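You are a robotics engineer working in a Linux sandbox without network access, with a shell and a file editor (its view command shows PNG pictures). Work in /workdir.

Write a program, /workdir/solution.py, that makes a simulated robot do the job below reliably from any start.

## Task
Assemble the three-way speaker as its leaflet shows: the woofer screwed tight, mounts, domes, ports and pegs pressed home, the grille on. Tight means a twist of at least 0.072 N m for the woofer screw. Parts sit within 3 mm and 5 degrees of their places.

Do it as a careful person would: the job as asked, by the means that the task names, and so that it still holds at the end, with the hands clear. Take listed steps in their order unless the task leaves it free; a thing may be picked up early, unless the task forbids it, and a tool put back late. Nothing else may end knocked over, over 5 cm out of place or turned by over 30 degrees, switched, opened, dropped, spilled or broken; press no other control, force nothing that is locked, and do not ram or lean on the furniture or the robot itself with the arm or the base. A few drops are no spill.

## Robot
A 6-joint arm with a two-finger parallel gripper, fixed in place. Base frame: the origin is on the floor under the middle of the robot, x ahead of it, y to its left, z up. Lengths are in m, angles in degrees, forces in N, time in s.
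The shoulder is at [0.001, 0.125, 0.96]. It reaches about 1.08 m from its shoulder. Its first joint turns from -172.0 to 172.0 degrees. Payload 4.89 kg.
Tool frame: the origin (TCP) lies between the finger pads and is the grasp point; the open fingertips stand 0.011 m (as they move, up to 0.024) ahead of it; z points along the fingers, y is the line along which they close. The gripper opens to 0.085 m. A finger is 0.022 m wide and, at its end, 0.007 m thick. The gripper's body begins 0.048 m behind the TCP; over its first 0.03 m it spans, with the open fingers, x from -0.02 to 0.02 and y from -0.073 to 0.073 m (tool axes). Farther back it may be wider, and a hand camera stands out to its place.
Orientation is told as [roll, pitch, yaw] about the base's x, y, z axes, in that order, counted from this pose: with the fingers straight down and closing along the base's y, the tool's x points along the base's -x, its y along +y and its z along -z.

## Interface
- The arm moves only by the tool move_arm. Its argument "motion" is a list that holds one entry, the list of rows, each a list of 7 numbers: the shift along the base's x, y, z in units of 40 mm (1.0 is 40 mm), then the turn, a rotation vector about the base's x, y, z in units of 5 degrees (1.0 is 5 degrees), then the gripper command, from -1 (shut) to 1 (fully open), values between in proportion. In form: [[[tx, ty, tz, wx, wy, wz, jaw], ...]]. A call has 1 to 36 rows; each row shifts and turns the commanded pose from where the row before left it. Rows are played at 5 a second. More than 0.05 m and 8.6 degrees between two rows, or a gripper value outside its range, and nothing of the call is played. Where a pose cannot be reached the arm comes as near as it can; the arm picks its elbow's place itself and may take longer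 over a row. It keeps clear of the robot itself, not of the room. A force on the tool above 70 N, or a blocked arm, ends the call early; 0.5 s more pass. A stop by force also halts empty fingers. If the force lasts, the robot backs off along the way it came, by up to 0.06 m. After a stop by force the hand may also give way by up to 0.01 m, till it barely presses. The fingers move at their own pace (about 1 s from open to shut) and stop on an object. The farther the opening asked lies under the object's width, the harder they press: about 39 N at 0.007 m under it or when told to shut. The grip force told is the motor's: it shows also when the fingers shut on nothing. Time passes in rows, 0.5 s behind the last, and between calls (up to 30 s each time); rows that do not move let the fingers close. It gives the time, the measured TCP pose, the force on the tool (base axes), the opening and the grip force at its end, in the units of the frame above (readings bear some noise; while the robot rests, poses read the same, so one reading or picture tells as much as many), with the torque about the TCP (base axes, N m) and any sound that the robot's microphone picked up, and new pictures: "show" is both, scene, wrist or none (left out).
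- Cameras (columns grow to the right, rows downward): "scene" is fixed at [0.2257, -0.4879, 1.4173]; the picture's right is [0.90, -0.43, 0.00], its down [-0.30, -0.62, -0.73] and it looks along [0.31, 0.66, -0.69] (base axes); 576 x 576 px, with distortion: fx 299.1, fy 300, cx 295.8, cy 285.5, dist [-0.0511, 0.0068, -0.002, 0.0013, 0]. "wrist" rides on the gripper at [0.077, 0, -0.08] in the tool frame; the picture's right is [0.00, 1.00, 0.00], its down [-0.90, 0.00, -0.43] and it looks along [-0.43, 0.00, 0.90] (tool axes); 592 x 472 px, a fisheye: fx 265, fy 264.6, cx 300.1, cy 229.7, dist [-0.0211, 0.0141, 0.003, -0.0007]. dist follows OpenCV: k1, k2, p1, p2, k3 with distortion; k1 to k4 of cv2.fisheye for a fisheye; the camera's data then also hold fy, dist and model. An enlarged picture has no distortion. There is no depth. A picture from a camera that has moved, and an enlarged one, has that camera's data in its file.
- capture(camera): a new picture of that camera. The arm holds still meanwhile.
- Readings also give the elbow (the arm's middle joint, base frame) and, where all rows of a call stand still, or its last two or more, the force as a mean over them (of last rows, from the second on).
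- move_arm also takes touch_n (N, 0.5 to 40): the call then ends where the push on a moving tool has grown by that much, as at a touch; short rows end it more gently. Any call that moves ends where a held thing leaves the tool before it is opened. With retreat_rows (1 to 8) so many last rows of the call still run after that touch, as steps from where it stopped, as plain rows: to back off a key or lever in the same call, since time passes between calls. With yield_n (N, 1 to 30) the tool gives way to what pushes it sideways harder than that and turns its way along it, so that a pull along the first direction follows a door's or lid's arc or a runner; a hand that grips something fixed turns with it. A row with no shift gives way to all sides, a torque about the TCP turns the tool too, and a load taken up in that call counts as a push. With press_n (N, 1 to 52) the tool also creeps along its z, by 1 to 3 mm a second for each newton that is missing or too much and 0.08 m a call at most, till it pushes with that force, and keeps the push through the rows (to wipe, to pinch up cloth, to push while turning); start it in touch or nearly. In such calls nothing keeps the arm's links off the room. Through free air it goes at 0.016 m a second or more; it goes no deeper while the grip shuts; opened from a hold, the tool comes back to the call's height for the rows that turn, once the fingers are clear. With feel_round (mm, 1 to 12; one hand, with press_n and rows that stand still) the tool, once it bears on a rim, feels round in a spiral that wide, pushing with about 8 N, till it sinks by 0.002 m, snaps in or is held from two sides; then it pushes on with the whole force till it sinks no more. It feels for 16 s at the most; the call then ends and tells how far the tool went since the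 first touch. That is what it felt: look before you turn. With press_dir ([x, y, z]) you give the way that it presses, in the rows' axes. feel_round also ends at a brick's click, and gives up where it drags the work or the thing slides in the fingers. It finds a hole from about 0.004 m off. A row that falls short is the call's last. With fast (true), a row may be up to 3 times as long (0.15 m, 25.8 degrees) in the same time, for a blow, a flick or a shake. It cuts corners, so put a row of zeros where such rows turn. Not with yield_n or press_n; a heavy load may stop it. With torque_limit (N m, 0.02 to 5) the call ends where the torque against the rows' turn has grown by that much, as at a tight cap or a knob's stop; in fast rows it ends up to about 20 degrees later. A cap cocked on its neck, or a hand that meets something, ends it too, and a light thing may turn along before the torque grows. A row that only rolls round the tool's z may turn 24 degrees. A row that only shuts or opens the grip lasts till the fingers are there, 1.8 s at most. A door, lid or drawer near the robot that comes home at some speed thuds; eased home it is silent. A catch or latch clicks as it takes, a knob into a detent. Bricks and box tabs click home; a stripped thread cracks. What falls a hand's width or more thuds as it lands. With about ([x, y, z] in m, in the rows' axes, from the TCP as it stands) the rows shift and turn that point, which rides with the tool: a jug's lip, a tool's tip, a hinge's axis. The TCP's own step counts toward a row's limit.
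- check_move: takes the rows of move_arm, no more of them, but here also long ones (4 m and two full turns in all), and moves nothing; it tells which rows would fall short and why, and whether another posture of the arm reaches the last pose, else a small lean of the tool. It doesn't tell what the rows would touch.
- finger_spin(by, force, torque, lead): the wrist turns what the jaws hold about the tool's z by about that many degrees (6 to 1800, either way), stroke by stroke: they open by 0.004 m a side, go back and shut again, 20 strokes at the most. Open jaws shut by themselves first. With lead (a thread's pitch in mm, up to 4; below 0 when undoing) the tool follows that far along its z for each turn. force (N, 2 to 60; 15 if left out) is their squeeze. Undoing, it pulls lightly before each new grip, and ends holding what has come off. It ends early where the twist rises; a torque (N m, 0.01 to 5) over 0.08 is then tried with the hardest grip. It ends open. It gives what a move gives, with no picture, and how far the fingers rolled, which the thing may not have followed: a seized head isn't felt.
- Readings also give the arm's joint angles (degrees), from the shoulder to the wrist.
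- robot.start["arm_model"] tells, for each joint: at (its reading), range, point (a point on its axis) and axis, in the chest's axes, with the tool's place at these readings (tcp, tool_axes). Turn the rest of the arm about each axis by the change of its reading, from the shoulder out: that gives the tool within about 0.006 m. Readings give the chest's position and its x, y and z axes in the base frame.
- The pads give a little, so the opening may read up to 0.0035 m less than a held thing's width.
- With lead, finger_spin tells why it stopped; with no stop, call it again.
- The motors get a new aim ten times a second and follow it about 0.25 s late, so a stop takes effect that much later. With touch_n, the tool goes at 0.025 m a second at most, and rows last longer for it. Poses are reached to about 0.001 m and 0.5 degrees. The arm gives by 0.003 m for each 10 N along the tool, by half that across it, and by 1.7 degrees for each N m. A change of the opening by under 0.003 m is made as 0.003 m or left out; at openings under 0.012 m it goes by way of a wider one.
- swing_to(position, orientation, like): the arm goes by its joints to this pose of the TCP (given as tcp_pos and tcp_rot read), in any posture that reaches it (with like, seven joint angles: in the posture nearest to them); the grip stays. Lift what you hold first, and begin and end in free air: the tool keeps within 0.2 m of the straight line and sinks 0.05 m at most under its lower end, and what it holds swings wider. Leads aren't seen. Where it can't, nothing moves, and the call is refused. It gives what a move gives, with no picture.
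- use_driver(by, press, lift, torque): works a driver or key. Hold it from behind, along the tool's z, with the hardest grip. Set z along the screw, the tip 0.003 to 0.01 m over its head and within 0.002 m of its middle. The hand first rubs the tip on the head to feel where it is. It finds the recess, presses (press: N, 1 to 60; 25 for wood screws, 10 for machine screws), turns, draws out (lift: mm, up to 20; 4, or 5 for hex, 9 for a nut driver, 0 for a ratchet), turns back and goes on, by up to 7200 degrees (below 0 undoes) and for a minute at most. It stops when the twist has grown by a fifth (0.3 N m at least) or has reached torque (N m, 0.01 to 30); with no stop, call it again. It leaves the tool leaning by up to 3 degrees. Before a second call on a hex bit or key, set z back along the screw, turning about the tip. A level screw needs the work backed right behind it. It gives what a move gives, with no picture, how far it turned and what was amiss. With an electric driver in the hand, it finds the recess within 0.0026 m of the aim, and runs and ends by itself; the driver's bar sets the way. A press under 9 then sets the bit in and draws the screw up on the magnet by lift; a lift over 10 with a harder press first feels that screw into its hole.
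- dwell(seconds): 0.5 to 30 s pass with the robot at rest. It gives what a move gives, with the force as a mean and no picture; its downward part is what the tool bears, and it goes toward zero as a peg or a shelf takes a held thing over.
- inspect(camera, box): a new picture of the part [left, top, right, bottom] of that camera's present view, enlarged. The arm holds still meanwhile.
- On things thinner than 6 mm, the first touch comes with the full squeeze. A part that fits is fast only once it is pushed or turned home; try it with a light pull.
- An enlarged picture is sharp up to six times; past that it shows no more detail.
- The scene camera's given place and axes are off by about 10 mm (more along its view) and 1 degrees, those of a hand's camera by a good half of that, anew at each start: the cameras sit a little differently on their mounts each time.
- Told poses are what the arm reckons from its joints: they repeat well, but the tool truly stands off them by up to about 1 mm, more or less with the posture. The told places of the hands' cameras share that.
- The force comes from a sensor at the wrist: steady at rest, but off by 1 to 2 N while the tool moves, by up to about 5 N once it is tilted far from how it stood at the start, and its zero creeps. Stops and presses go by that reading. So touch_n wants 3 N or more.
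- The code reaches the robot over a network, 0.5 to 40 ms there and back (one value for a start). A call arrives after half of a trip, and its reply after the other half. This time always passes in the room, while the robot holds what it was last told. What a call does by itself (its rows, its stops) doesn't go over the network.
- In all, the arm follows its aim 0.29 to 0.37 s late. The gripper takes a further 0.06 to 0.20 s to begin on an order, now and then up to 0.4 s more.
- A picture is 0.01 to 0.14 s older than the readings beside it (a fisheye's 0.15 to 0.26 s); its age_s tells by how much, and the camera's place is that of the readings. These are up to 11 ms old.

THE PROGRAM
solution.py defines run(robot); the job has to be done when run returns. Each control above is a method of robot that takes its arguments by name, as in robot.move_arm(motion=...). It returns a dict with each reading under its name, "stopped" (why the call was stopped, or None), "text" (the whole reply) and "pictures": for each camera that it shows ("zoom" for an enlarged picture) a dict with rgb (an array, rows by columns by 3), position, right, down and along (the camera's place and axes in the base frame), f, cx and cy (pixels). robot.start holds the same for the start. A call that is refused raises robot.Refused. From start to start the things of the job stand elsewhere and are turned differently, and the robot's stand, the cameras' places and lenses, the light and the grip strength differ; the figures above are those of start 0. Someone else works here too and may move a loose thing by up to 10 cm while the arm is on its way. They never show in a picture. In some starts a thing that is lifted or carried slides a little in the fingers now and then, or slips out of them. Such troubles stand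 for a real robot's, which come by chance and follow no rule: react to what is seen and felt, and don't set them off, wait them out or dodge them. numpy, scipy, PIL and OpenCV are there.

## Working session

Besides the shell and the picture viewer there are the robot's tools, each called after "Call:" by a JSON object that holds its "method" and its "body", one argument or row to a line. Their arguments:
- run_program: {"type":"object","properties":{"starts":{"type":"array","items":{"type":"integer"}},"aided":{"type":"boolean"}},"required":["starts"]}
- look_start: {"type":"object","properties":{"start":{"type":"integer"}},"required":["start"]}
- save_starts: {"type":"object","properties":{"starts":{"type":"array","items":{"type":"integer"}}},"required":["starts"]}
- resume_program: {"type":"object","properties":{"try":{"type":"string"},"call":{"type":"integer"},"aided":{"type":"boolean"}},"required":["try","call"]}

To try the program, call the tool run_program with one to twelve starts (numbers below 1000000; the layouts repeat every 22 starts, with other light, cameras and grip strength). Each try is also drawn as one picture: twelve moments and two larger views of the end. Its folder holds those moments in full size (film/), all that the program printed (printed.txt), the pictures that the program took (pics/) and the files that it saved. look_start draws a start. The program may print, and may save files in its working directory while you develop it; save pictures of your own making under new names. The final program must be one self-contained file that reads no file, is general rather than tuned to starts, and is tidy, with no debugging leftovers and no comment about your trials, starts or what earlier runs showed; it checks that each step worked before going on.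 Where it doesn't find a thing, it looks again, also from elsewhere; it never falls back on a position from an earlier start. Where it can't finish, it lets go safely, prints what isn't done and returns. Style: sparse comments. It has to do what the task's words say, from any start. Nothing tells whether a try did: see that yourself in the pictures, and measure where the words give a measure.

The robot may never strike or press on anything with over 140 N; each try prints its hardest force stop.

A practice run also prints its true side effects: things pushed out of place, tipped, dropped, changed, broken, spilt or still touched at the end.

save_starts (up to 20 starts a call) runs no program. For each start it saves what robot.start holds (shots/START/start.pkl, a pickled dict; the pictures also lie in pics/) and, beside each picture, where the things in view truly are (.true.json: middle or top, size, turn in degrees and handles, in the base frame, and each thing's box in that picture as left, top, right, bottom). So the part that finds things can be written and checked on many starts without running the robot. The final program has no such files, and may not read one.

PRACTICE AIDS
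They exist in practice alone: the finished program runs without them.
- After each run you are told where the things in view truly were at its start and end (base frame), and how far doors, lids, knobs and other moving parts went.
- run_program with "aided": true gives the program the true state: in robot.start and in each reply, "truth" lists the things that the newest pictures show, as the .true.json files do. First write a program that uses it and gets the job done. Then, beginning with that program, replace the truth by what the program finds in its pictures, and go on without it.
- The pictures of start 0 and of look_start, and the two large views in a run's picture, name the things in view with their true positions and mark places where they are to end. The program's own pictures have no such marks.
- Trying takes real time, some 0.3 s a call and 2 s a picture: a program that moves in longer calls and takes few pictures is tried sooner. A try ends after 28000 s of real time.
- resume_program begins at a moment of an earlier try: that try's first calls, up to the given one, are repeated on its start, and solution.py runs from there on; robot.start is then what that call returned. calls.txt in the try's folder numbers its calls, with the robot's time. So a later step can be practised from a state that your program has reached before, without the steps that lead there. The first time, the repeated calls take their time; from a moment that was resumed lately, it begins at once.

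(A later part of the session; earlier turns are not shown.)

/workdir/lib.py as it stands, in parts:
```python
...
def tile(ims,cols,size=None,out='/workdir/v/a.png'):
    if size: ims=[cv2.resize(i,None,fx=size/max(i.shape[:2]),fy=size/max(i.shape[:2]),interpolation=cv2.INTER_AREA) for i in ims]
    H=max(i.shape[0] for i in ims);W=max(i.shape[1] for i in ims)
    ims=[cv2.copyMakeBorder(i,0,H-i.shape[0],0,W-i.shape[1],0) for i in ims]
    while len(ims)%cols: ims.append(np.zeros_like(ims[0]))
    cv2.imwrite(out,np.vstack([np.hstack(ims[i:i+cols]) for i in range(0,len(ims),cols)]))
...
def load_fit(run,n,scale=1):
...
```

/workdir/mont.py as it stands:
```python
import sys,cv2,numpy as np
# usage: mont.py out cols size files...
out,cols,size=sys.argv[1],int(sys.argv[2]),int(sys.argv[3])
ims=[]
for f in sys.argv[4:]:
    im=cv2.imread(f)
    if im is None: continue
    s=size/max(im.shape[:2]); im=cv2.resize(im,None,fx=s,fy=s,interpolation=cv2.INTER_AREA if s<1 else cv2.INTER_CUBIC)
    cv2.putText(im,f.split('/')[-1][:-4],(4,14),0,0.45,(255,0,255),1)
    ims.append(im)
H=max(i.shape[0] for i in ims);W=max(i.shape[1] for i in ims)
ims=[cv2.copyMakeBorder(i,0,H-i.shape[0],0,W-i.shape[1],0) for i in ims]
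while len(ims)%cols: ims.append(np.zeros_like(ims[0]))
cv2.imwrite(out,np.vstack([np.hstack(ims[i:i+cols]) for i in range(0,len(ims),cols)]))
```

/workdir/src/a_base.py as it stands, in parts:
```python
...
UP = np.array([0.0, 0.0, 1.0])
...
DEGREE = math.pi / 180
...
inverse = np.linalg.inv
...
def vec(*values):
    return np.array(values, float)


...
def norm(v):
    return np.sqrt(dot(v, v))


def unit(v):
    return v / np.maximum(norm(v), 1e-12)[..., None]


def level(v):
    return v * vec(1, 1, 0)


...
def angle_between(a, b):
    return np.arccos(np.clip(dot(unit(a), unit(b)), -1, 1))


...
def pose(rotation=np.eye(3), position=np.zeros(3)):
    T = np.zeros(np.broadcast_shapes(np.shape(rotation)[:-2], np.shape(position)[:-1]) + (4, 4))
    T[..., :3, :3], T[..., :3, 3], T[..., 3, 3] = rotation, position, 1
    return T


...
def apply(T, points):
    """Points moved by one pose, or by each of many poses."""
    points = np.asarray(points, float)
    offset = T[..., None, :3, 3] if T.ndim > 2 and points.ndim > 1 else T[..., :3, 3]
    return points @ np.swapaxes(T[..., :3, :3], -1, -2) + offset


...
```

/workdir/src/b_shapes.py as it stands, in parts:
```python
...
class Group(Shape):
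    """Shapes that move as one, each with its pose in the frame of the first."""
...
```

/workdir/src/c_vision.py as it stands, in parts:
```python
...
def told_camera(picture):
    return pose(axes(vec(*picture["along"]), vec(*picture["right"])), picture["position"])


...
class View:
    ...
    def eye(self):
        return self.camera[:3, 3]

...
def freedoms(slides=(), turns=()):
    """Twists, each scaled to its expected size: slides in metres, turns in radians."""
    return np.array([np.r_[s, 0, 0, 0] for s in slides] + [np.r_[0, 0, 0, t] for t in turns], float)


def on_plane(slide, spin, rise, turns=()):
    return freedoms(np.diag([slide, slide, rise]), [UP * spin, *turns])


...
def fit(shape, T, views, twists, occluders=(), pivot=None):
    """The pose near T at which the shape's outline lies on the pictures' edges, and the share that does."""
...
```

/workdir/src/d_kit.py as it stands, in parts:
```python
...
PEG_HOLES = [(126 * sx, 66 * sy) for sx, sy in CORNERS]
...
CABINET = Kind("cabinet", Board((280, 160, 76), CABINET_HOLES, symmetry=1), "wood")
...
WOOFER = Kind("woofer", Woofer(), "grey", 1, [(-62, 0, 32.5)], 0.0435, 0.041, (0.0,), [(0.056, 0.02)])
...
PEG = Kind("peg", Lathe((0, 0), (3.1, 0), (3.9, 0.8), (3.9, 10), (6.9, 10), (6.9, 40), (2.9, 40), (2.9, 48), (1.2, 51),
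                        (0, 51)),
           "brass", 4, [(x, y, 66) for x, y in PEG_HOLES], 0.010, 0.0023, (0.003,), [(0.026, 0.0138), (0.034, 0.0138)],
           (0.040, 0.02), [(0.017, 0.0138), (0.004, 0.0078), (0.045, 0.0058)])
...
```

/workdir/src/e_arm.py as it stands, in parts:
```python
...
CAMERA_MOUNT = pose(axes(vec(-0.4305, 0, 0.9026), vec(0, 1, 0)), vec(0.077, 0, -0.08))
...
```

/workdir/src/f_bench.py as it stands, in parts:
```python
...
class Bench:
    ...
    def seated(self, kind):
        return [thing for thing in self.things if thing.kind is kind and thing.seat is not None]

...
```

```bash
cd /workdir && cat > t56.py <<'E'
from lib import *
import json
for run in sys.argv[1:]:
    st=sorted(glob.glob(f'runs/{run}/state*.pkl'))[0]
    B=np.array(pickle.load(open(st,'rb'))['biases'])[1:]
    files=sorted(glob.glob(f'runs/{run}/pics/*.json'),key=lambda f:int(f.split('/')[-1].split('_')[0]))[1:]
    R=np.array([(told_camera(json.load(open(f)))@inverse(CAMERA_MOUNT))[:3,:3] for f in files if 'zoom' not in f or True])
    n=min(len(B),len(R)); B,R=B[:n],R[:n]
    W=[i for i in range(n) if 'wrist' in files[i]]
    for sel in (W[:7],W[:20],W):
        A=np.concatenate([R[sel],np.tile(np.eye(3),(len(sel),1,1))],2).reshape(-1,6); x=np.linalg.lstsq(A,B[sel].ravel(),rcond=None)[0]
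        print(run,len(sel),'delta',x[:3]*1000,'b',x[3:]*1000,'res',(B[sel].ravel()-A@x).reshape(-1,3).std(0)*1000)
E
python3 t56.py 035_start61 035_start66 035_start67 035_start70 035_start60; cat runs/035_start61/pics/069_zoom.json; echo; cat runs/035_start61/pics/068_wrist.json
```

```text
035_start61 7 delta [-3.0479  0.081   6.5533] b [ 0.3397  0.116  -0.2311] res [0.0722 0.1831 0.1756]
035_start61 20 delta [-2.9899  0.0256  6.1432] b [ 0.468   0.1386 -0.6545] res [0.1363 0.1335 0.178 ]
035_start61 22 delta [-2.9923  0.0151  6.1451] b [ 0.4762  0.1315 -0.6404] res [0.1365 0.1337 0.1746]
035_start66 7 delta [-0.0137 -0.047   0.0962] b [ 0.5064  0.3206 -0.4569] res [0.1066 0.0321 0.1481]
035_start66 20 delta [-0.0509  0.0064 -0.0213] b [ 0.5263  0.3021 -0.5307] res [0.1637 0.1033 0.1437]
035_start66 27 delta [-0.0882  0.0062  0.0266] b [ 0.5277  0.3062 -0.4583] res [0.1575 0.1216 0.174 ]
035_start67 7 delta [-0.2268  0.046   0.2371] b [-0.0562 -0.5343 -0.2766] res [0.133  0.1328 0.1741]
035_start67 20 delta [-0.1799  0.0049  0.2921] b [-0.0445 -0.455  -0.2168] res [0.1191 0.1593 0.1291]
035_start67 27 delta [-0.1101  0.034   0.1366] b [-0.0253 -0.4308 -0.3883] res [0.1407 0.1438 0.1471]
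035_start70 7 delta [-0.1581 -0.0431  0.3832] b [ 0.6207 -0.2636 -0.3379] res [0.1121 0.1243 0.1288]
035_start70 20 delta [-0.1087 -0.1172  0.1155] b [ 0.6495 -0.2092 -0.5639] res [0.0983 0.178  0.1628]
035_start70 25 delta [-0.0324 -0.1342 -0.055 ] b [ 0.6488 -0.1806 -0.7572] res [0.1256 0.1783 0.1603]
035_start60 7 delta [-0.0337 -0.076   0.2478] b [ 0.3652  0.448  -0.2343] res [0.132  0.09   0.1143]
035_start60 20 delta [-0.0699 -0.0073  0.325 ] b [ 0.3096  0.4712 -0.1152] res [0.1608 0.1401 0.14  ]
035_start60 23 delta [-0.0807 -0.0021  0.2568] b [ 0.331   0.4462 -0.157 ] res [0.1707 0.1489 0.1445]
{"position": [0.7367, 0.2578, 1.1295], "right": [-0.3519, 0.936, 0.0001], "down": [0.9261, 0.3481, 0.1453], "along": [0.136, 0.0513, -0.9894], "f": 687.0, "cx": 304.3, "cy": 314.4, "age_s": 0.24}
{"position": [0.7367, 0.2578, 1.1295], "right": [-0.3519, 0.936, 0.0002], "down": [0.9261, 0.3481, 0.1453], "along": [0.136, 0.0513, -0.9894], "f": 265.0, "cx": 300.1, "cy": 229.7, "fy": 264.6, "dist": [-0.0211, 0.0141, 0.003, -0.0007], "model": "fisheye", "age_s": 0.234}
```

```bash
cd /workdir && grep -n "=====" runs/035_start46/log.txt | tail -6; W=200 ./lg 035_start46 1090 1700 | head -130
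```

```text
344: 958.9  1597 ===== port 1 home
358:1005.7  1655 ===== port 2 home
372:1043.4  1703 ===== peg 1 home
391:1086.5  1770 ===== peg 2 home
498:1450.4  2417 ===== peg 3 home
529:1558.9  2560 ===== peg 4 home
1092.6 #103 examine peg q 0.74 d [-0.25 0.05 -0. ] rot [-0. -0. 0.39]
1098.4 grip peg width 0.014 miss [-0.44 -0.35 -0.1 ] left 0 air 3.037
1105.4 #104 regauge peg q 0.88 d [0.54 -0.5 -0.34] rot [0.69 -0.9 -0.01]
1108.4 insert peg depth 1.173 of 7 off [0.5 0.32 5.83] [1.6, 0.7, 1.8]
1125.6 felt 5.073 off [1.8 1.92 1.93] 2.057
1128.1 driven 9.373 [1.4, 0.7, 1.0] None
1130.6 #107 sight peg q 0.87 d [1.22 1.8 6.23] rot [-0.5 0.18 -0. ] rise 8.23 astray 1.96 tilt [0.48 0.23]
1141.5 push None 0.0056 [-1.3, 0.5, 36.1]
1146.1 #110 sight peg q 0.19 d [-1.19 -1.69 -0.08] rot [-0.17 -0.13 0. ] rise 8.15 astray 0.17 tilt [0.51 0.44]
1150.2 #112 sight peg q 0.41 d [1.18 -0.59 -3.13] rot [-1.99 2.3 -0.01] rise 5.15 astray 1.53 tilt [3.51 0.03]
1153.9 #113 examine peg q 0.91 d [-0.11 0.89 0.01] rot [0.41 0.42 0.5 ]
1153.9 plan peg direct False cost 3.26/3.77 grasp 1.50 w 51/62 lean 30>0 r 0.59>0.76 z 727.6
1165.3 #114 examine peg q 0.7 d [-1.01 0.35 -0.18] rot [0.41 0.43 -0.05]
1171.5 grip peg width 0.0508 miss [-0.09 -0.5 0.44] left 0 air 4.571
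1184.5 plan peg direct True cost 1.54/2.09 grasp 0.50 w 14/25 lean 53>37 r 0.76>0.57 z 789.6
1190.9 #115 examine peg q 0.56 d [0.26 0.54 -0. ] rot [0. 0. -0.46]
1196.9 grip peg width 0.0136 miss [-0.22 0.43 -0.41] left 0 air 2.113
1204.2 #116 regauge peg q 0.84 d [-0.46 -0.85 0.28] rot [-0.08 0.45 0.02]
1205.8 insert peg depth -13 of 7 off [-0.33 -0.11 20. ] [0.7, -0.2, 1.8]
1223.0 felt -9.8 off [0.97 2.19 16.8 ] 1.013
1225.8 #118 regauge peg q 0.68 d [-0.31 -1.37 3.04] rot [-0.25 -0.5 0.01]
1225.8 #119 regauge peg q 0.83 d [-0.1 -0.63 3.09] rot [-5.84 0.65 0.09]
1227.6 insert peg depth -13.12 of 7 off [-0.59 0.55 20.12] [1.0, -0.1, 2.0]
1244.8 felt -10.42 off [0.01 2.55 17.42] 1.837
1247.7 #121 regauge peg q 0.84 d [-0.02 -0.36 2.25] rot [-0.05 0.19 0. ]
1249.3 insert peg depth -12.76 of 7 off [0.72 -0.44 19.76] [1.1, -0.1, 1.9]
1267.2 felt 5.638 off [-4.48 -1.94 1.36] 9.153
1269.5 driven 8.238 [1.3, -0.3, 2.6] None
1272.0 move {} | | thud F [1.0, -0.3, 1.4] err [-0.04 0.39 0.13]
1272.0 #124 sight peg q 0.14 d [0.14 0.37 7.13] rot [-1.07 0.22 0. ] rise 9.13 astray 0.1 tilt [0.91 0.6 ]
1276.6 #126 sight peg q 0.19 d [-0.21 -0.64 -0.14] rot [2.05 0. -0. ] rise 1.87 astray 0.21 tilt [-1.44 -1.46]
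1276.6 plan peg direct False cost 2.16/3.32 grasp 0.91 w 51/62 lean 0>0 r 0.41>0.55 z 727.6
1283.4 #127 examine peg q 0.74 d [-0.08 0.56 -0. ] rot [-0. -0. 0.07]
1289.8 grip peg width 0.0508 miss [0.2 0.06 0.38] left 0 air 4.644
1301.1 plan peg direct True cost 1.58/2.11 grasp 0.50 w 14/25 lean 53>38 r 0.55>0.57 z 788.7
1307.8 #128 examine peg q 0.67 d [7.85 -6.96 0. ] rot [0. 0. -0.17]
1307.8 plan peg direct True cost 1.42/1.95 grasp 0.50 w 14/25 lean 53>38 r 0.56>0.57 z 788.7
1309.8 #129 examine peg q 0.64 d [-0.09 -0.05 -0. ] rot [0. 0. 0.37]
1315.6 grip peg width 0.014 miss [-0.12 0.29 -0.17] left 0 air 2.113
1323.3 #130 regauge peg q 0.83 d [1.01 -0.37 -0.56] rot [0.05 -0.18 0.01]
1324.9 insert peg depth -12.49 of 7 off [0.26 -0.08 19.49] [1.0, 1.1, 3.0]
1331.6 felt 1.81 off [-2.74 -1.08 5.19] 1.541
1334.4 #132 regauge peg q 0.59 d [-0.81 0.26 0.53] rot [0.37 0.02 -0. ]
1334.4 #133 regauge peg q 0.67 d [-1.13 0.33 0.51] rot [1.11 3.08 -0.03]
1334.4 #134 regauge peg q 0.78 d [-1.58 0.45 0.62] rot [2.54 8.7 -0.03]
1336.7 #136 regauge peg q 0.8 d [0.21 -0.08 -0.03] rot [0.01 0.03 -0. ]
1339.7 insert peg depth 0.8988 of 7 off [-0.09 -0.06 6.1 ] [1.6, 1.3, 2.5]
1356.9 felt 4.899 off [2.01 -0.26 2.1 ] 0.6686
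1359.5 driven 8.399 [1.7, 1.0, 1.2] None
1361.9 move {} | | thud, thud F [1.4, 0.7, 1.2] err [-1.14 -0.15 0.6 ]
1361.9 #139 sight peg q 0.3 d [0.29 -1.49 7.25] rot [3.14 0.94 0. ] rise 9.29 astray 0.18 tilt [-1.54 -2.89]
1367.6 #141 sight peg q 0.1 d [2.73 -0.04 4.32] rot [0.14 7.1 0. ] rise 6.52 astray 0.01 tilt [4.93 -5.09]
1371.9 plan peg direct False cost 0.49/2.40 grasp 0.25 w 14/25 lean 0>0 r 0.50>0.76 z 727.6
1381.9 #142 examine peg q 0.65 d [0.28 0.14 0. ] rot [0. -0. 0.24]
1387.7 grip peg width 0.0136 miss [0.29 0.42 -0.41] left 0 air 2.963
1400.4 plan peg direct True cost 1.50/2.06 grasp 0.50 w 14/25 lean 53>38 r 0.76>0.57 z 788.8
1404.3 #143 examine peg q 0.56 d [-0.2 0. 0. ] rot [0. 0. 0.26]
1410.0 grip peg width 0.0136 miss [0.55 0.23 -0.01] left 0 air 2.113
1417.1 #144 regauge peg q 0.88 d [0.92 -1.09 -0.5 ] rot [-0.08 -0.19 0.01]
1419.7 insert peg depth -1.355 of 7 off [-0.29 -0.21 8.35] [1.9, 0.5, 2.3]
1429.3 felt 7.045 off [1.81 -1.81 -0.05] 1.17
1431.4 driven 7.945 [1.8, 0.4, 0.7] None
1433.9 #147 sight peg q 0.85 d [0.35 -0.63 0.52] rot [1.09 0.63 0. ] rise 2.52 astray 0.32 tilt [-0.31 -1.22]
1445.9 push snap 0.006 [-4.7, -0.8, 34.6]
1450.4 peg after snap
1450.4 #150 sight peg q 0.81 d [0.09 -0.24 -0.18] rot [-0.6 -1.16 0. ] rise -0.18 astray 0.93 tilt [-0.72 0.03]
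1450.4 ===== peg 3 home
1452.5 #151 examine peg q 0.82 d [-0.02 -0.27 0.45] rot [0.45 0.02 0.34]
1452.5 plan peg direct False cost 1.45/3.06 grasp 0.80 w 51/62 lean 0>0 r 0.58>0.76 z 727.6
1467.3 #152 examine peg q 0.79 d [0.33 0.38 -0.55] rot [1.22 0.06 0.54]
1473.7 grip peg width 0.0508 miss [-0.65 -0.07 -0.2 ] left 0 air 80.09
1482.9 #153 examine peg q 0.84 d [-0.14 0.8 -0.45] rot [0.49 0.03 0.26]
1482.9 plan peg direct False cost 1.55/3.11 grasp 0.95 w 51/62 lean 0>0 r 0.58>0.76 z 727.6
1497.1 #154 examine peg q 0.84 d [0.02 -0.42 0.62] rot [-0.37 -0.03 -0.05]
1503.4 grip peg width 0.0508 miss [-0.29 0.03 -0.08] left 0 air 82.61
1516.0 plan peg direct True cost 2.23/2.77 grasp 1.10 w 14/25 lean 53>37 r 0.76>0.64 z 789.5
1522.3 #155 examine peg q 0.66 d [0.03 0.64 0. ] rot [0. 0. -0.09]
1527.9 grip peg width 0.014 miss [-0.16 0.09 0.29] left 0 air 3.037
1535.0 #156 regauge peg q 0.79 d [-0.24 -0.49 -0.57] rot [-0.17 -0.04 0.01]
1538.3 insert peg depth 5.438 of 7 off [0.24 -0.69 1.56] [1.2, -0.4, 0.0]
1540.7 driven 7.738 [1.7, -0.3, 0.3] None
1543.1 #159 sight peg q 0.82 d [0.54 0.05 1.04] rot [-0.77 0.74 -0. ] rise 3.04 astray 0.36 tilt [1.07 0.03]
1554.4 push snap 0.006 [-6.0, -1.1, 35.2]
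1558.9 peg after snap
1558.9 #162 sight peg q 0.91 d [-0.11 -0.33 -0.19] rot [0.45 -0.52 -0. ] rise -0.2 astray 0.52 tilt [0.39 0.07]
1558.9 ===== peg 4 home
```

```bash
cd /workdir && awk '$1>=1098 && $1<=1230' runs/035_start46/log.txt | cut -c1-200 | grep -v examine; cd runs/035_start46; python3 ../../mont.py /workdir/v/a.png 2 900 f104.jpg f107.jpg f116.jpg f119.jpg f130.jpg f136.jpg
```

```text
1098.4  1781 grip peg width 0.014 miss [-0.44 -0.35 -0.1 ] left 0 air 3.037
1105.4  1791    #104 regauge peg q 0.88 d [ 0.54 -0.5  -0.34] rot [ 0.69 -0.9  -0.01]
1105.4  1791    #105 register cabinet q 0.73 d [ 0.09  0.45 -0.01] rot [ 0.    0.   -0.12]
1108.4  1796    move {'touch_n': 6} | stopped in row 9: touch |  F [1.6, 0.7, 1.8] err [0.5  0.32 9.83]
1108.4  1796 insert peg depth 1.173 of 7 off [0.5  0.32 5.83] [1.6, 0.7, 1.8]
1125.6  1846 felt 5.073 off [1.8  1.92 1.93] 2.057
1128.1  1852    move {'touch_n': 12} | stopped in row 10: touch |  F [1.4, 0.7, 1.0] err [0.7 0.1 9.7]
1128.1  1852 driven 9.373 [1.4, 0.7, 1.0] None
1130.6  1858    #106 register cabinet q 0.68 d [0.14 0.09 0.34] rot [ 0.    0.   -0.03]
1130.6  1858    #107 sight peg q 0.87 d [1.22 1.8  6.23] rot [-0.5   0.18 -0.  ] rise 8.23 astray 1.96 tilt [0.48 0.23]
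1135.8  1864    #108 register cabinet q 0.73 d [ 0.01 -0.28  0.12] rot [0.   0.   0.16]
1141.5  1874 push None 0.0056 [-1.3, 0.5, 36.1]
1146.1  1882    #109 register cabinet q 0.69 d [ 0.06  0.32 -0.04] rot [0.   0.   0.06]
1146.1  1882    #110 sight peg q 0.19 d [-1.19 -1.69 -0.08] rot [-0.17 -0.13  0.  ] rise 8.15 astray 0.17 tilt [0.51 0.44]
1150.2  1886    #111 register cabinet q 0.74 d [-0.18 -0.12  0.03] rot [ 0.    0.   -0.09]
1150.2  1886    #112 sight peg q 0.41 d [ 1.18 -0.59 -3.13] rot [-1.99  2.3  -0.01] rise 5.15 astray 1.53 tilt [3.51 0.03]
1153.9  1896 plan peg direct False cost 3.26/3.77 grasp 1.50 w 51/62 lean 30>0 r 0.59>0.76 z 727.6
1171.5  1908 grip peg width 0.0508 miss [-0.09 -0.5   0.44] left 0 air 4.571
1184.5  1922 plan peg direct True cost 1.54/2.09 grasp 0.50 w 14/25 lean 53>37 r 0.76>0.57 z 789.6
1196.9  1932 grip peg width 0.0136 miss [-0.22  0.43 -0.41] left 0 air 2.113
1204.2  1943    #116 regauge peg q 0.84 d [-0.46 -0.85  0.28] rot [-0.08  0.45  0.02]
1204.2  1943    #117 register cabinet q 0.76 d [ 0.16  0.19 -0.72] rot [0.   0.   0.08]
1205.8  1946    move {'touch_n': 6} | stopped in row 2: touch |  F [0.7, -0.2, 1.8] err [-0.33 -0.11 24.  ]
1205.8  1946 insert peg depth -13 of 7 off [-0.33 -0.11 20.  ] [0.7, -0.2, 1.8]
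1223.0  1991 felt -9.8 off [ 0.97  2.19 16.8 ] 1.013
1225.8  1997    #118 regauge peg q 0.68 d [-0.31 -1.37  3.04] rot [-0.25 -0.5   0.01]
1225.8  1997    #119 regauge peg q 0.83 d [-0.1  -0.63  3.09] rot [-5.84  0.65  0.09]
1225.8  1997    #120 register cabinet q 0.8 d [ 0.   -0.1   0.08] rot [0. 0. 0.]
1227.6  2000    move {'touch_n': 6} | stopped in row 2: touch |  F [1.0, -0.1, 2.0] err [-0.59  0.55 24.12]
1227.6  2000 insert peg depth -13.12 of 7 off [-0.59  0.55 20.12] [1.0, -0.1, 2.0]
```

View /workdir/v/a.png

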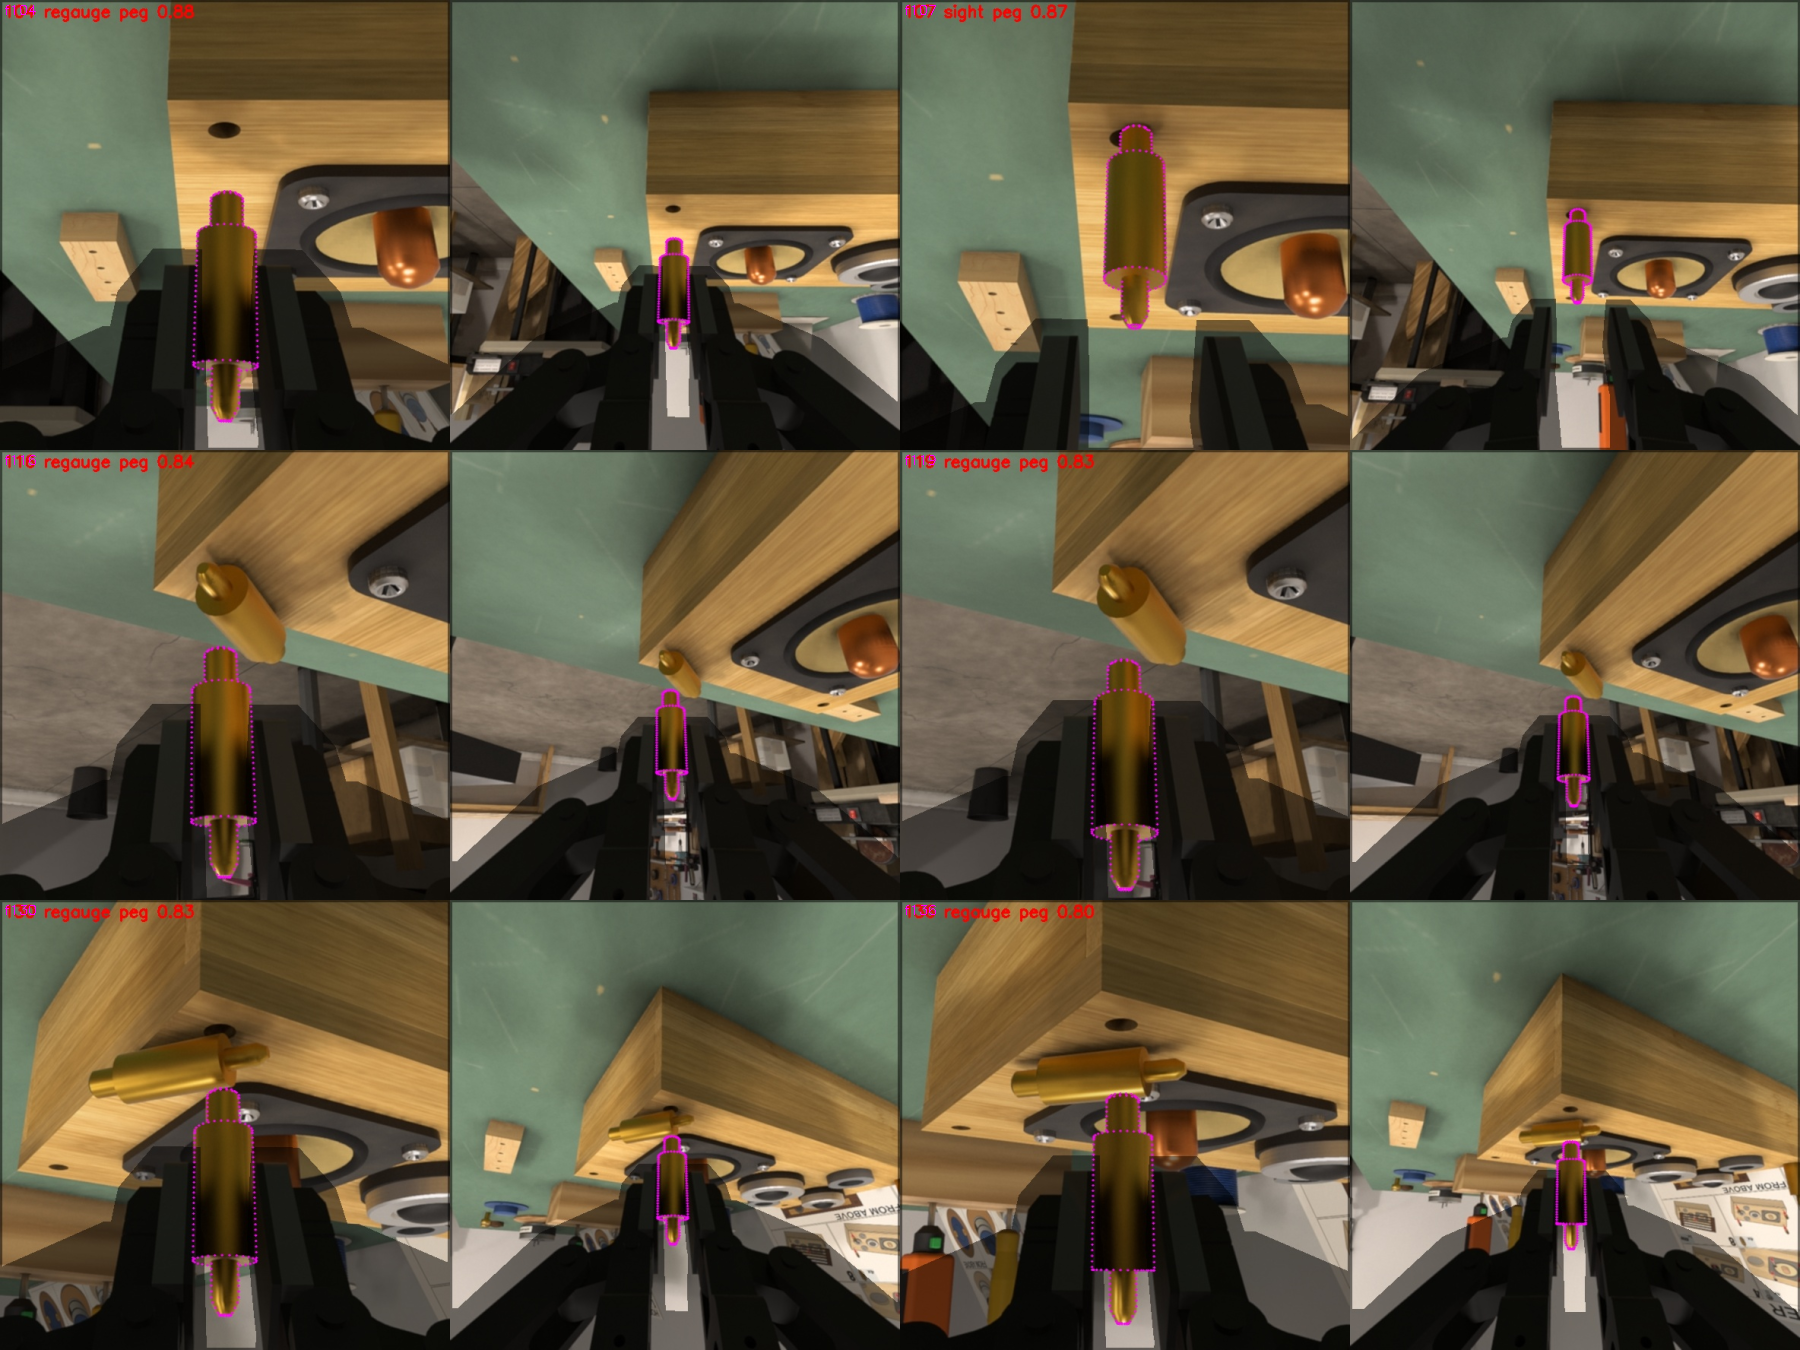

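```bash
cd /workdir && for r in 035_start66 035_start67 035_start70 035_start46; do echo $r; t=$(grep "===== peg 1" runs/$r/log.txt | awk '{print $1}'); awk -v a=$t '$1>=a && $1<=1430' runs/$r/log.txt | grep "regauge\|insert\|felt\|driven\|sight\|push\|feel_round" | cut -c1-7,14-170 | sed 's/  */ /g; s/\[ /[/g' | head -42; done
```

```text
035_start66
1058.3 #92 regauge peg q 0.87 d [0.12 -0.1 -0.05] rot [-0.06 -0.02 0. ]
1061.6 insert peg depth 4.236 of 7 off [0.31 0.01 2.76] [-0.9, 0.0, -0.2]
1064.4 driven 5.936 [-0.2, -0.3, 2.0] None
1066.8 #95 sight peg q 0.79 d [0.28 0.14 1.79] rot [-0.3 0.8 0. ] rise 3.79 astray 0.04 tilt [0.79 -0.35]
1077.2 push snap 0.006 [-2.8, -1.4, 34.2]
1081.4 #98 sight peg q 0.72 d [0.17 0.31 0.23] rot [-1.15 0.9 0. ] rise 0.24 astray 0.05 tilt [2.24 -0.16]
1105.7 #101 regauge peg q 0.78 d [-0.24 0.61 -0.07] rot [-0.05 0.99 0. ]
1108.5 insert peg depth 0.6857 of 7 off [0.24 0.32 6.31] [1.1, -3.5, -1.6]
1113.3 move {'press_n': 10, 'press_dir': [0, 0, -1], 'feel_round': 3} | stopped in row 5: it sank and bears again, or is held from two sides | F [1.1, -3.4, -0.
1113.3 felt 6.486 off [-1.06 -1.48 0.51] 1.123
1115.5 driven 7.486 [0.7, -2.9, -2.4] None
1117.7 #104 sight peg q 0.9 d [-0.65 -0.27 1.46] rot [0.34 -1.56 -0. ] rise 3.47 astray 0.21 tilt [-1.35 0.85]
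1128.1 push snap 0.006 [-6.7, -1.9, 35.8]
1132.5 #107 sight peg q 0.89 d [0.75 0.28 -0.04] rot [-0.76 1.64 0. ] rise -0.05 astray 0.13 tilt [0.35 0.24]
1175.8 #112 regauge peg q 0.87 d [1.71 -0.67 -0.12] rot [-0.41 -0.23 0.03]
1179.2 insert peg depth 5.316 of 7 off [-0.13 -0.45 1.68] [-0.8, -1.5, 0.4]
1181.7 driven 6.916 [-0.5, -1.3, 1.3] None
1184.1 #115 sight peg q 0.88 d [-0.12 -0.48 1.41] rot [-0.18 0.02 -0. ] rise 3.41 astray 0.55 tilt [0.14 0.11]
1194.2 push snap 0.0057 [-6.7, -3.9, 36.6]
1198.7 #118 sight peg q 0.87 d [0.37 0.13 -0.22] rot [-0.09 1.56 -0. ] rise -0.21 astray 0.46 tilt [1.31 -0.93]
1244.7 #122 regauge peg q 0.88 d [1.2 1.1 -0.42] rot [0.57 0.23 0.01]
1248.2 insert peg depth 4.702 of 7 off [-0.37 -0.34 2.3 ] [-0.9, 1.6, 2.3]
1251.0 driven 6.402 [0.1, 1.9, 3.1] None
1253.2 #125 sight peg q 0.76 d [-0.11 0.02 1.49] rot [0.26 -0.57 0. ] rise 3.49 astray 0.13 tilt [-0.59 0.22]
1261.9 push snap 0.0057 [-5.7, 1.0, 33.4]
1266.3 #128 sight peg q 0.8 d [0.23 0.08 -0.04] rot [-0.33 0.51 -0. ] rise -0.04 astray 0.15 tilt [0. 0.1]
1287.0 #130 regauge grille q 0.93 d [0.23 -0.05 -0.37] rot [0.26 0.11 0.31]
1290.5 insert grille depth 10.7 of 11 off [0. 0.01 0.3 ] [-0.4, -0.6, 0.3]
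1293.0 #133 sight grille q 0.95 d [-0.2 0.09 -1.59] rot [0.06 0.16 -0.11] rise 0.41 astray 0.21 tilt [0.07 -0.16]
1300.4 push None 0.0219 [-3.1, -1.7, 15.5]
1302.8 #136 sight grille q 0.96 d [0.16 -0.2 -0.37] rot [-0.03 -0.05 -0.01] rise 0.03 astray 0.12 tilt [0.05 -0.1 ]
035_start67
1104.2 #102 regauge peg q 0.91 d [0.74 1.13 -0.53] rot [0.12 -0.14 0.01]
1107.8 insert peg depth 5.295 of 7 off [-0.28 -0.51 1.71] [0.5, 0.1, -1.1]
1110.2 driven 6.995 [0.9, 0.9, -0.6] None
1112.6 #105 sight peg q 0.88 d [-0.06 -0.32 1.41] rot [1.14 -0.74 -0. ] rise 3.42 astray 0.19 tilt [-0.2 1.34]
1125.0 push snap 0.0059 [-6.1, -5.7, 35.8]
1129.7 #108 sight peg q 0.83 d [0.31 0.39 -0.08] rot [-1.42 0.93 0. ] rise -0.08 astray 0.2 tilt [0.04 -0.34]
1151.0 #110 regauge peg q 0.8 d [0.81 -0.11 0.07] rot [0.37 -0.34 0. ]
1154.5 insert peg depth 5.023 of 7 off [0.42 -0.22 1.98] [0.0, -1.4, 0.5]
1157.1 driven 6.923 [0.6, -1.3, 1.4] None
1159.5 #113 sight peg q 0.82 d [0.07 -0.37 1.24] rot [-0.23 0.8 -0. ] rise 3.24 astray 0.49 tilt [-0.45 -0.7 ]
1171.2 push snap 0.0057 [-8.3, -2.6, 35.6]
1175.8 #116 sight peg q 0.86 d [0.21 0.26 -0.32] rot [0.25 -0.3 0. ] rise -0.32 astray 0.18 tilt [-0.4 -0.32]
1220.0 #120 regauge peg q 0.92 d [1.4 0.26 -0.26] rot [-0.17 -0.17 0.01]
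1223.4 insert peg depth 4.205 of 7 off [0.49 -0.08 2.8 ] [0.9, 0.3, -0.7]
1226.2 driven 6.505 [1.2, -0.3, 0.2] None
1228.8 #123 sight peg q 0.78 d [0.42 -0.25 1.69] rot [0.24 1.53 0. ] rise 3.7 astray 0.19 tilt [-1.31 -0.83]
1240.5 push snap 0.0059 [-2.9, 2.0, 34.8]
1245.2 #126 sight peg q 0.87 d [-0.36 0.23 -0.27] rot [-0.5 -1.62 0. ] rise -0.28 astray 0.12 tilt [0.23 -0.13]
1289.9 #130 regauge peg q 0.9 d [1.37 0.6 0.02] rot [-0.28 -0.26 0.01]
1293.5 insert peg depth 5.282 of 7 off [0.78 0.18 1.72] [1.6, 0.4, 0.2]
1296.1 driven 6.482 [1.1, -0.3, 0.5] None
1298.4 #133 sight peg q 0.83 d [0.51 0.22 1.33] rot [-0.23 0.47 -0. ] rise 3.34 astray 0.39 tilt [-0.19 -0.48]
1311.2 push snap 0.0059 [-6.6, -4.4, 36.6]
1315.9 #136 sight peg q 0.76 d [-0.55 -0.2 0.2 ] rot [-0.19 -0.71 -0. ] rise 0.2 astray 0.11 tilt [0.46 -0.15]
1331.6 #138 regauge grille q 0.89 d [0.06 0.08 -0.34] rot [-0.07 0.18 -0.06]
1335.3 insert grille depth 11.25 of 11 off [0.42 0.06 -0.25] [-1.4, -1.1, 0.0]
1338.2 #141 sight grille q 0.9 d [0.35 0.13 -2.74] rot [0.03 0.02 0.09] rise -0.74 astray 0.38 tilt [-0.04 0.01]
1345.8 push None 0.0224 [-3.6, -2.0, 16.4]
1348.4 #144 sight grille q 0.91 d [-0.05 0.08 0.28] rot [0.09 0.09 -0.05] rise -0.47 astray 0.37 tilt [-0.17 0.01]
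035_start70
1166.7 #95 regauge peg q 0.75 d [0.2 -0.89 0.24] rot [0.15 -0.28 0. ]
1169.3 insert peg depth -1.34 of 7 off [-0.36 -0.01 8.34] [0.1, 0.3, -0.8]
1173.9 move {'press_n': 10, 'press_dir': [0, 0, -1], 'feel_round': 3} | stopped in row 5: it sank and bears again, or is held from two sides | F [0.1, 1.1, 0.0]
1173.9 felt 4.96 off [-0.86 1.69 2.04] 0.9899
1176.1 driven 5.86 [0.9, 0.4, -0.2] None
1178.6 #98 sight peg q 0.83 d [-0.2 1.09 2. ] rot [-2.97 -1.33 -0. ] rise 4.04 astray 0.27 tilt [2.84 -1.6 ]
1191.5 push snap 0.0056 [-4.5, -3.6, 34.0]
1196.1 #101 sight peg q 0.87 d [0.92 -0.68 -0.54] rot [2.12 2.64 -0. ] rise -0.57 astray 0.43 tilt [-0.55 -1.46]
1215.9 #103 regauge peg q 0.91 d [0.46 0.36 -0.1 ] rot [-0.76 0.01 0.01]
1219.5 insert peg depth 5.174 of 7 off [0.38 0.4 1.83] [-0.3, 0.2, 0.4]
1222.2 driven 9.574 [0.3, 1.1, -5.5] snap
1225.0 #106 sight peg q 0.92 d [-0.23 -0.01 -0.93] rot [-0.07 -0.44 0. ] rise 1.07 astray 0.11 tilt [0.4 0.2]
1237.7 push None 0.0059 [-7.0, -2.0, 36.5]
1242.3 #109 sight peg q 0.86 d [0.48 0.11 -1.38] rot [-0.26 0.79 0. ] rise -0.31 astray 0.16 tilt [-0.09 -0.48]
1251.3 push None 0.0059 [-7.6, -1.0, 47.8]
1255.7 #112 sight peg q 0.88 d [0.14 -0.13 0.04] rot [0.55 0.54 -0. ] rise -0.27 astray 0.15 tilt [-0.85 -0.35]
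1300.0 #116 regauge peg q 0.93 d [1.4 0.61 -0.42] rot [-1.01 -0.32 0.02]
1303.5 insert peg depth 4.734 of 7 off [-0.28 -0.13 2.27] [-0.2, 0.7, 0.3]
1306.2 driven 6.734 [0.1, 0.4, 0.7] None
1308.6 #119 sight peg q 0.85 d [0.12 -0.07 1.57] rot [0.73 0.57 -0. ] rise 3.57 astray 0.19 tilt [-0.89 0.25]
1319.1 push snap 0.0056 [-4.1, 0.6, 33.5]
1323.7 #122 sight peg q 0.87 d [-0.07 0.34 0.16] rot [-0.72 -0.29 -0. ] rise 0.16 astray 0.27 tilt [-0.23 -0.16]
1365.8 #126 regauge peg q 0.87 d [1.37 0.7 -0.2 ] rot [-0.2 -0.21 0. ]
1369.3 insert peg depth 4.87 of 7 off [0.11 -0.4 2.13] [-0.6, 0.0, 0.7]
1372.0 driven 6.87 [0.6, 0.2, 1.1] None
1374.3 #129 sight peg q 0.82 d [0.05 -0.06 1.38] rot [0.42 -0.32 -0. ] rise 3.38 astray 0.17 tilt [0.01 0.53]
1385.4 push snap 0.0059 [-5.9, -3.2, 35.1]
1390.0 #132 sight peg q 0.83 d [0.07 0.16 0.01] rot [-0.73 0.24 -0. ] rise 0 astray 0.14 tilt [0.24 -0.2 ]
1406.9 #134 regauge grille q 0.89 d [0.15 0.29 0.09] rot [-0.05 -0.1 0.03]
1410.5 insert grille depth 11.28 of 11 off [0.18 0.1 -0.28] [-0.3, 0.4, -0.5]
1412.9 #137 sight grille q 0.94 d [0.29 0.52 -2.04] rot [-0.04 -0.1 -0.02] rise -0.04 astray 0.59 tilt [0.1 0.03]
1420.3 push None 0.0224 [-2.0, -0.7, 15.0]
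1422.8 #140 sight grille q 0.94 d [-0.29 0.05 0.1 ] rot [-0.05 0.15 0.01] rise 0.06 astray 0.58 tilt [0.01 -0.1 ]
035_start46
1062.5 #96 regauge peg q 0.84 d [0.37 -0.23 0.07] rot [0.66 -0.48 -0. ]
1066.0 insert peg depth 5.057 of 7 off [0.18 -0.09 1.94] [1.3, 1.0, 1.2]
1068.5 driven 7.357 [1.8, 1.1, 1.2] None
1071.0 #99 sight peg q 0.73 d [-0.09 0.39 1.4 ] rot [-0.99 -0.71 -0. ] rise 3.4 astray 0.16 tilt [0.19 1.2 ]
1082.2 push snap 0.006 [-4.0, -2.3, 35.0]
1086.5 #102 sight peg q 0.78 d [1.04 -0.54 -1. ] rot [0.44 2.38 -0. ] rise -0.99 astray 0.6 tilt [1.58 -0.78]
1105.4 #104 regauge peg q 0.88 d [0.54 -0.5 -0.34] rot [0.69 -0.9 -0.01]
1108.4 insert peg depth 1.173 of 7 off [0.5 0.32 5.83] [1.6, 0.7, 1.8]
1125.6 felt 5.073 off [1.8 1.92 1.93] 2.057
1128.1 driven 9.373 [1.4, 0.7, 1.0] None
1130.6 #107 sight peg q 0.87 d [1.22 1.8 6.23] rot [-0.5 0.18 -0. ] rise 8.23 astray 1.96 tilt [0.48 0.23]
1141.5 push None 0.0056 [-1.3, 0.5, 36.1]
1146.1 #110 sight peg q 0.19 d [-1.19 -1.69 -0.08] rot [-0.17 -0.13 0. ] rise 8.15 astray 0.17 tilt [0.51 0.44]
1150.2 #112 sight peg q 0.41 d [1.18 -0.59 -3.13] rot [-1.99 2.3 -0.01] rise 5.15 astray 1.53 tilt [3.51 0.03]
1204.2 #116 regauge peg q 0.84 d [-0.46 -0.85 0.28] rot [-0.08 0.45 0.02]
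1205.8 insert peg depth -13 of 7 off [-0.33 -0.11 20. ] [0.7, -0.2, 1.8]
1223.0 felt -9.8 off [0.97 2.19 16.8 ] 1.013
1225.8 #118 regauge peg q 0.68 d [-0.31 -1.37 3.04] rot [-0.25 -0.5 0.01]
1225.8 #119 regauge peg q 0.83 d [-0.1 -0.63 3.09] rot [-5.84 0.65 0.09]
1227.6 insert peg depth -13.12 of 7 off [-0.59 0.55 20.12] [1.0, -0.1, 2.0]
1244.8 felt -10.42 off [0.01 2.55 17.42] 1.837
1247.7 #121 regauge peg q 0.84 d [-0.02 -0.36 2.25] rot [-0.05 0.19 0. ]
1249.3 insert peg depth -12.76 of 7 off [0.72 -0.44 19.76] [1.1, -0.1, 1.9]
1267.2 felt 5.638 off [-4.48 -1.94 1.36] 9.153
1269.5 driven 8.238 [1.3, -0.3, 2.6] None
1272.0 #124 sight peg q 0.14 d [0.14 0.37 7.13] rot [-1.07 0.22 0. ] rise 9.13 astray 0.1 tilt [0.91 0.6 ]
1276.6 #126 sight peg q 0.19 d [-0.21 -0.64 -0.14] rot [2.05 0. -0. ] rise 1.87 astray 0.21 tilt [-1.44 -1.46]
1323.3 #130 regauge peg q 0.83 d [1.01 -0.37 -0.56] rot [0.05 -0.18 0.01]
1324.9 insert peg depth -12.49 of 7 off [0.26 -0.08 19.49] [1.0, 1.1, 3.0]
1331.6 move {'press_n': 10, 'press_dir': [0, 0, -1], 'feel_round': 3} | stopped in row 5: it sank and bears again, or is held from two sides | F [1.8, 0.9, 2.3]
1331.6 felt 1.81 off [-2.74 -1.08 5.19] 1.541
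1334.4 #132 regauge peg q 0.59 d [-0.81 0.26 0.53] rot [0.37 0.02 -0. ]
1334.4 #133 regauge peg q 0.67 d [-1.13 0.33 0.51] rot [1.11 3.08 -0.03]
1334.4 #134 regauge peg q 0.78 d [-1.58 0.45 0.62] rot [2.54 8.7 -0.03]
1336.7 #136 regauge peg q 0.8 d [0.21 -0.08 -0.03] rot [0.01 0.03 -0. ]
1339.7 insert peg depth 0.8988 of 7 off [-0.09 -0.06 6.1 ] [1.6, 1.3, 2.5]
1356.9 felt 4.899 off [2.01 -0.26 2.1 ] 0.6686
1359.5 driven 8.399 [1.7, 1.0, 1.2] None
1361.9 #139 sight peg q 0.3 d [0.29 -1.49 7.25] rot [3.14 0.94 0. ] rise 9.29 astray 0.18 tilt [-1.54 -2.89]
1367.6 #141 sight peg q 0.1 d [2.73 -0.04 4.32] rot [0.14 7.1 0. ] rise 6.52 astray 0.01 tilt [4.93 -5.09]
1417.1 #144 regauge peg q 0.88 d [0.92 -1.09 -0.5 ] rot [-0.08 -0.19 0.01]
1419.7 insert peg depth -1.355 of 7 off [-0.29 -0.21 8.35] [1.9, 0.5, 2.3]
```

```bash
cd /workdir && cat > t57.py <<'E'
from lib import *
np.set_printoptions(precision=2,suppress=True)
cases={'035_start66':[(92,None),(101,(-1.06,-1.48)),(112,None),(122,None)],'035_start67':[(102,None),(110,None),(120,None),(130,None)],'035_start70':[(95,(-.86,1.69)),(103,None),(116,None),(126,None)],
'035_start46':[(96,None),(104,'fail'),(136,'fail'),(144,(1.81,-1.81)),(156,None)]}
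for run,L_ in cases.items():
  for n,felt in L_:
    d,b,t,views=load_fit('runs/'+run,n)
    tool=d['tool']; ray=unit(apply(d['T'],UP*.0)-views[0].eye); u=unit(level(ray)); v=np.cross(UP,u); F=np.array([u,v,UP])
    C0=b.cabinet.T; w=b.seated(WOOFER)[0]; group=Group([(CABINET.shape,pose()),(w.kind.shape,inverse(C0)@w.T)])
    hole=min((vec(x,y,76)/1000 for x,y in PEG_HOLES),key=lambda h:norm(apply(C0,h)-d['T'][:3,3]))
    t.T=d['T']; covers=[x for x in b.things if x.seat is not None or x is t]
    C1,q1=fit(group,C0,views,on_plane(.001,.005,.0007),covers)
    C2,q2=fit(group,C1,views,on_plane(.003,.01,.003,np.eye(3)[:2]*.006),covers,apply(C1,hole))
    closing=tool[:3,1]; r=unit(t.centre-views[0].eye); across=unit(np.cross(closing,r)); grip=apply(t.T,UP*.026)
    T2,q3=fit(PEG.shape,d['T'],views,freedoms([across*.001,r*.003,closing*.0005],[closing*.008,across*.02,r*.02]),[],grip)
    T3,q4=fit(PEG.shape,d['T'],views,freedoms([across*.001,r*.003,closing*.0005],[closing*.04,across*.02,r*.02]),[],grip)
    print(run[-2:],n,'el %.0f'%(angle_between(ray,-UP)/DEGREE),'regauge',F@(d['T']-d['T0'])[:3,3]*1000,'free',F@(T2-d['T'])[:3,3]*1000,'swing',F@(T3-d['T'])[:3,3]*1000,'| hole reg',F@(apply(C1,hole)-apply(C0,hole))*1000,'6dof',F@(apply(C2,hole)-apply(C1,hole))*1000,'%.2f %.2f'%(q1,q2),'felt',felt if felt in (None,'fail') else F[:2,:2]@vec(*felt))
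E
OMP_NUM_THREADS=1 python3 t57.py
```

```text
66 92 el 57 regauge [ 0.09 -0.16 -0.05] free [ 0.07  0.02 -0.02] swing [ 0.04 -0.01 -0.02] | hole reg [0.37 0.23 0.19] 6dof [-0.    0.01  0.02] 0.98 0.98 felt None
66 101 el 61 regauge [-0.61 -0.66 -0.06] free [-0.39 -0.01  0.17] swing [-0.37 -0.02  0.22] | hole reg [ 0.48 -0.46  0.86] 6dof [-0.08 -0.05  0.01] 0.90 0.88 felt [ 1.45 -1.1 ]
66 112 el 62 regauge [ 1.95 -0.42 -0.11] free [ 0.68 -0.02 -0.22] swing [ 0.59 -0.02 -0.13] | hole reg [ 0.35 -0.05  0.24] 6dof [-0.28 -0.04  0.16] 0.78 0.79 felt None
66 122 el 62 regauge [ 1.73  0.12 -0.42] free [ 0.65  0.06 -0.19] swing [ 0.6   0.06 -0.17] | hole reg [-0.2  -0.68 -0.05] 6dof [ 0.01 -0.02 -0.01] 1.00 0.99 felt None
67 102 el 63 regauge [ 1.42  0.13 -0.53] free [ 0.54  0.03 -0.14] swing [ 0.53  0.03 -0.12] | hole reg [-0.56  0.41  0.26] 6dof [-0.79 -0.04  0.51] 0.81 0.87 felt None
67 110 el 63 regauge [0.86 0.44 0.07] free [ 0.25  0.01 -0.06] swing [ 0.21  0.01 -0.  ] | hole reg [ 0.39 -0.07 -0.14] 6dof [ 0.43 -0.15 -0.37] 0.92 0.79 felt None
67 120 el 63 regauge [ 1.49  0.04 -0.26] free [ 0.48 -0.   -0.14] swing [ 0.47 -0.   -0.13] | hole reg [ 0.57 -0.07 -0.36] 6dof [ 0.22 -0.06 -0.48] 1.00 0.94 felt None
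67 130 el 63 regauge [ 1.56 -0.08  0.02] free [ 0.47 -0.01 -0.14] swing [ 0.48 -0.01 -0.14] | hole reg [-0.57 -0.63 -0.02] 6dof [ 0.11 -0.04 -0.13] 0.89 0.93 felt None
70 95 el 11 regauge [ 0.84 -0.27  0.24] free [ 0.08 -0.28  0.05] swing [ 0.16 -0.36  0.18] | hole reg [ 0.55 -0.34 -0.15] 6dof [-0.05  0.04  0.49] 0.95 0.99 felt [-1.85  0.41]
70 103 el 66 regauge [ 0.45  0.07 -0.09] free [ 0.11  0.   -0.02] swing [ 0.12  0.   -0.01] | hole reg [ 0.42  0.18 -0.32] 6dof [ 0.08 -0.03 -0.05] 0.93 0.90 felt None
70 116 el 66 regauge [ 1.55 -0.06 -0.42] free [ 0.41 -0.   -0.08] swing [ 0.4  -0.01 -0.05] | hole reg [ 0.45 -0.02 -0.06] 6dof [-0.29  0.04  0.08] 0.99 0.94 felt None
70 126 el 66 regauge [ 1.54  0.4  -0.2 ] free [ 0.37  0.01 -0.06] swing [ 0.37  0.01 -0.04] | hole reg [-0.7  -0.26  0.31] 6dof [-0.72 -0.04  0.43] 0.91 0.95 felt None
46 96 el 66 regauge [0.48 0.33 0.07] free [ 0.17  0.01 -0.03] swing [0.13 0.01 0.02] | hole reg [-0.91 -0.4  -0.19] 6dof [-0.05 -0.   -0.01] 0.81 0.99 felt None
46 104 el 65 regauge [ 0.82  0.51 -0.33] free [ 0.25  0.02 -0.06] swing [0.17 0.01 0.02] | hole reg [-0.5   0.54 -0.01] 6dof [ 0.07  0.01 -0.06] 0.73 0.80 felt fail
46 136 el 74 regauge [ 0.21 -0.03 -0.03] free [ 0.09 -0.   -0.  ] swing [ 0.04 -0.   -0.  ] | hole reg [-0.83 -0.26 -0.2 ] 6dof [-0.09 -0.03  0.01] 0.62 0.67 felt fail
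46 144 el 66 regauge [ 1.5  -0.13 -0.5 ] free [ 0.67  0.01 -0.14] swing [ 0.66  0.01 -0.09] | hole reg [-0.84 -0.01  0.25] 6dof [ 0.09 -0.02 -0.13] 0.68 0.73 felt [ 2.56 -0.07]
46 156 el 66 regauge [ 0.61 -0.09 -0.57] free [ 0.32 -0.02 -0.09] swing [ 0.19 -0.01  0.03] | hole reg [-0.14  0.22 -0.51] 6dof [ 0.21  0.06 -0.19] 1.00 0.94 felt None
```

```bash
cd /workdir/runs/035_start46; python3 ../../mont.py /workdir/v/a.png 1 1700 f105.jpg f145.jpg; grep "#105\|#145\|#137" log.txt
```

```text
1105.4  1791    #105 register cabinet q 0.73 d [ 0.09  0.45 -0.01] rot [ 0.    0.   -0.12]
1336.7  2212    #137 register cabinet q 0.62 d [-0.87 -0.05 -0.2 ] rot [0.   0.   0.01]
1417.1  2353    #145 register cabinet q 0.68 d [-0.5   0.19  0.25] rot [ 0.    0.   -0.16]
```

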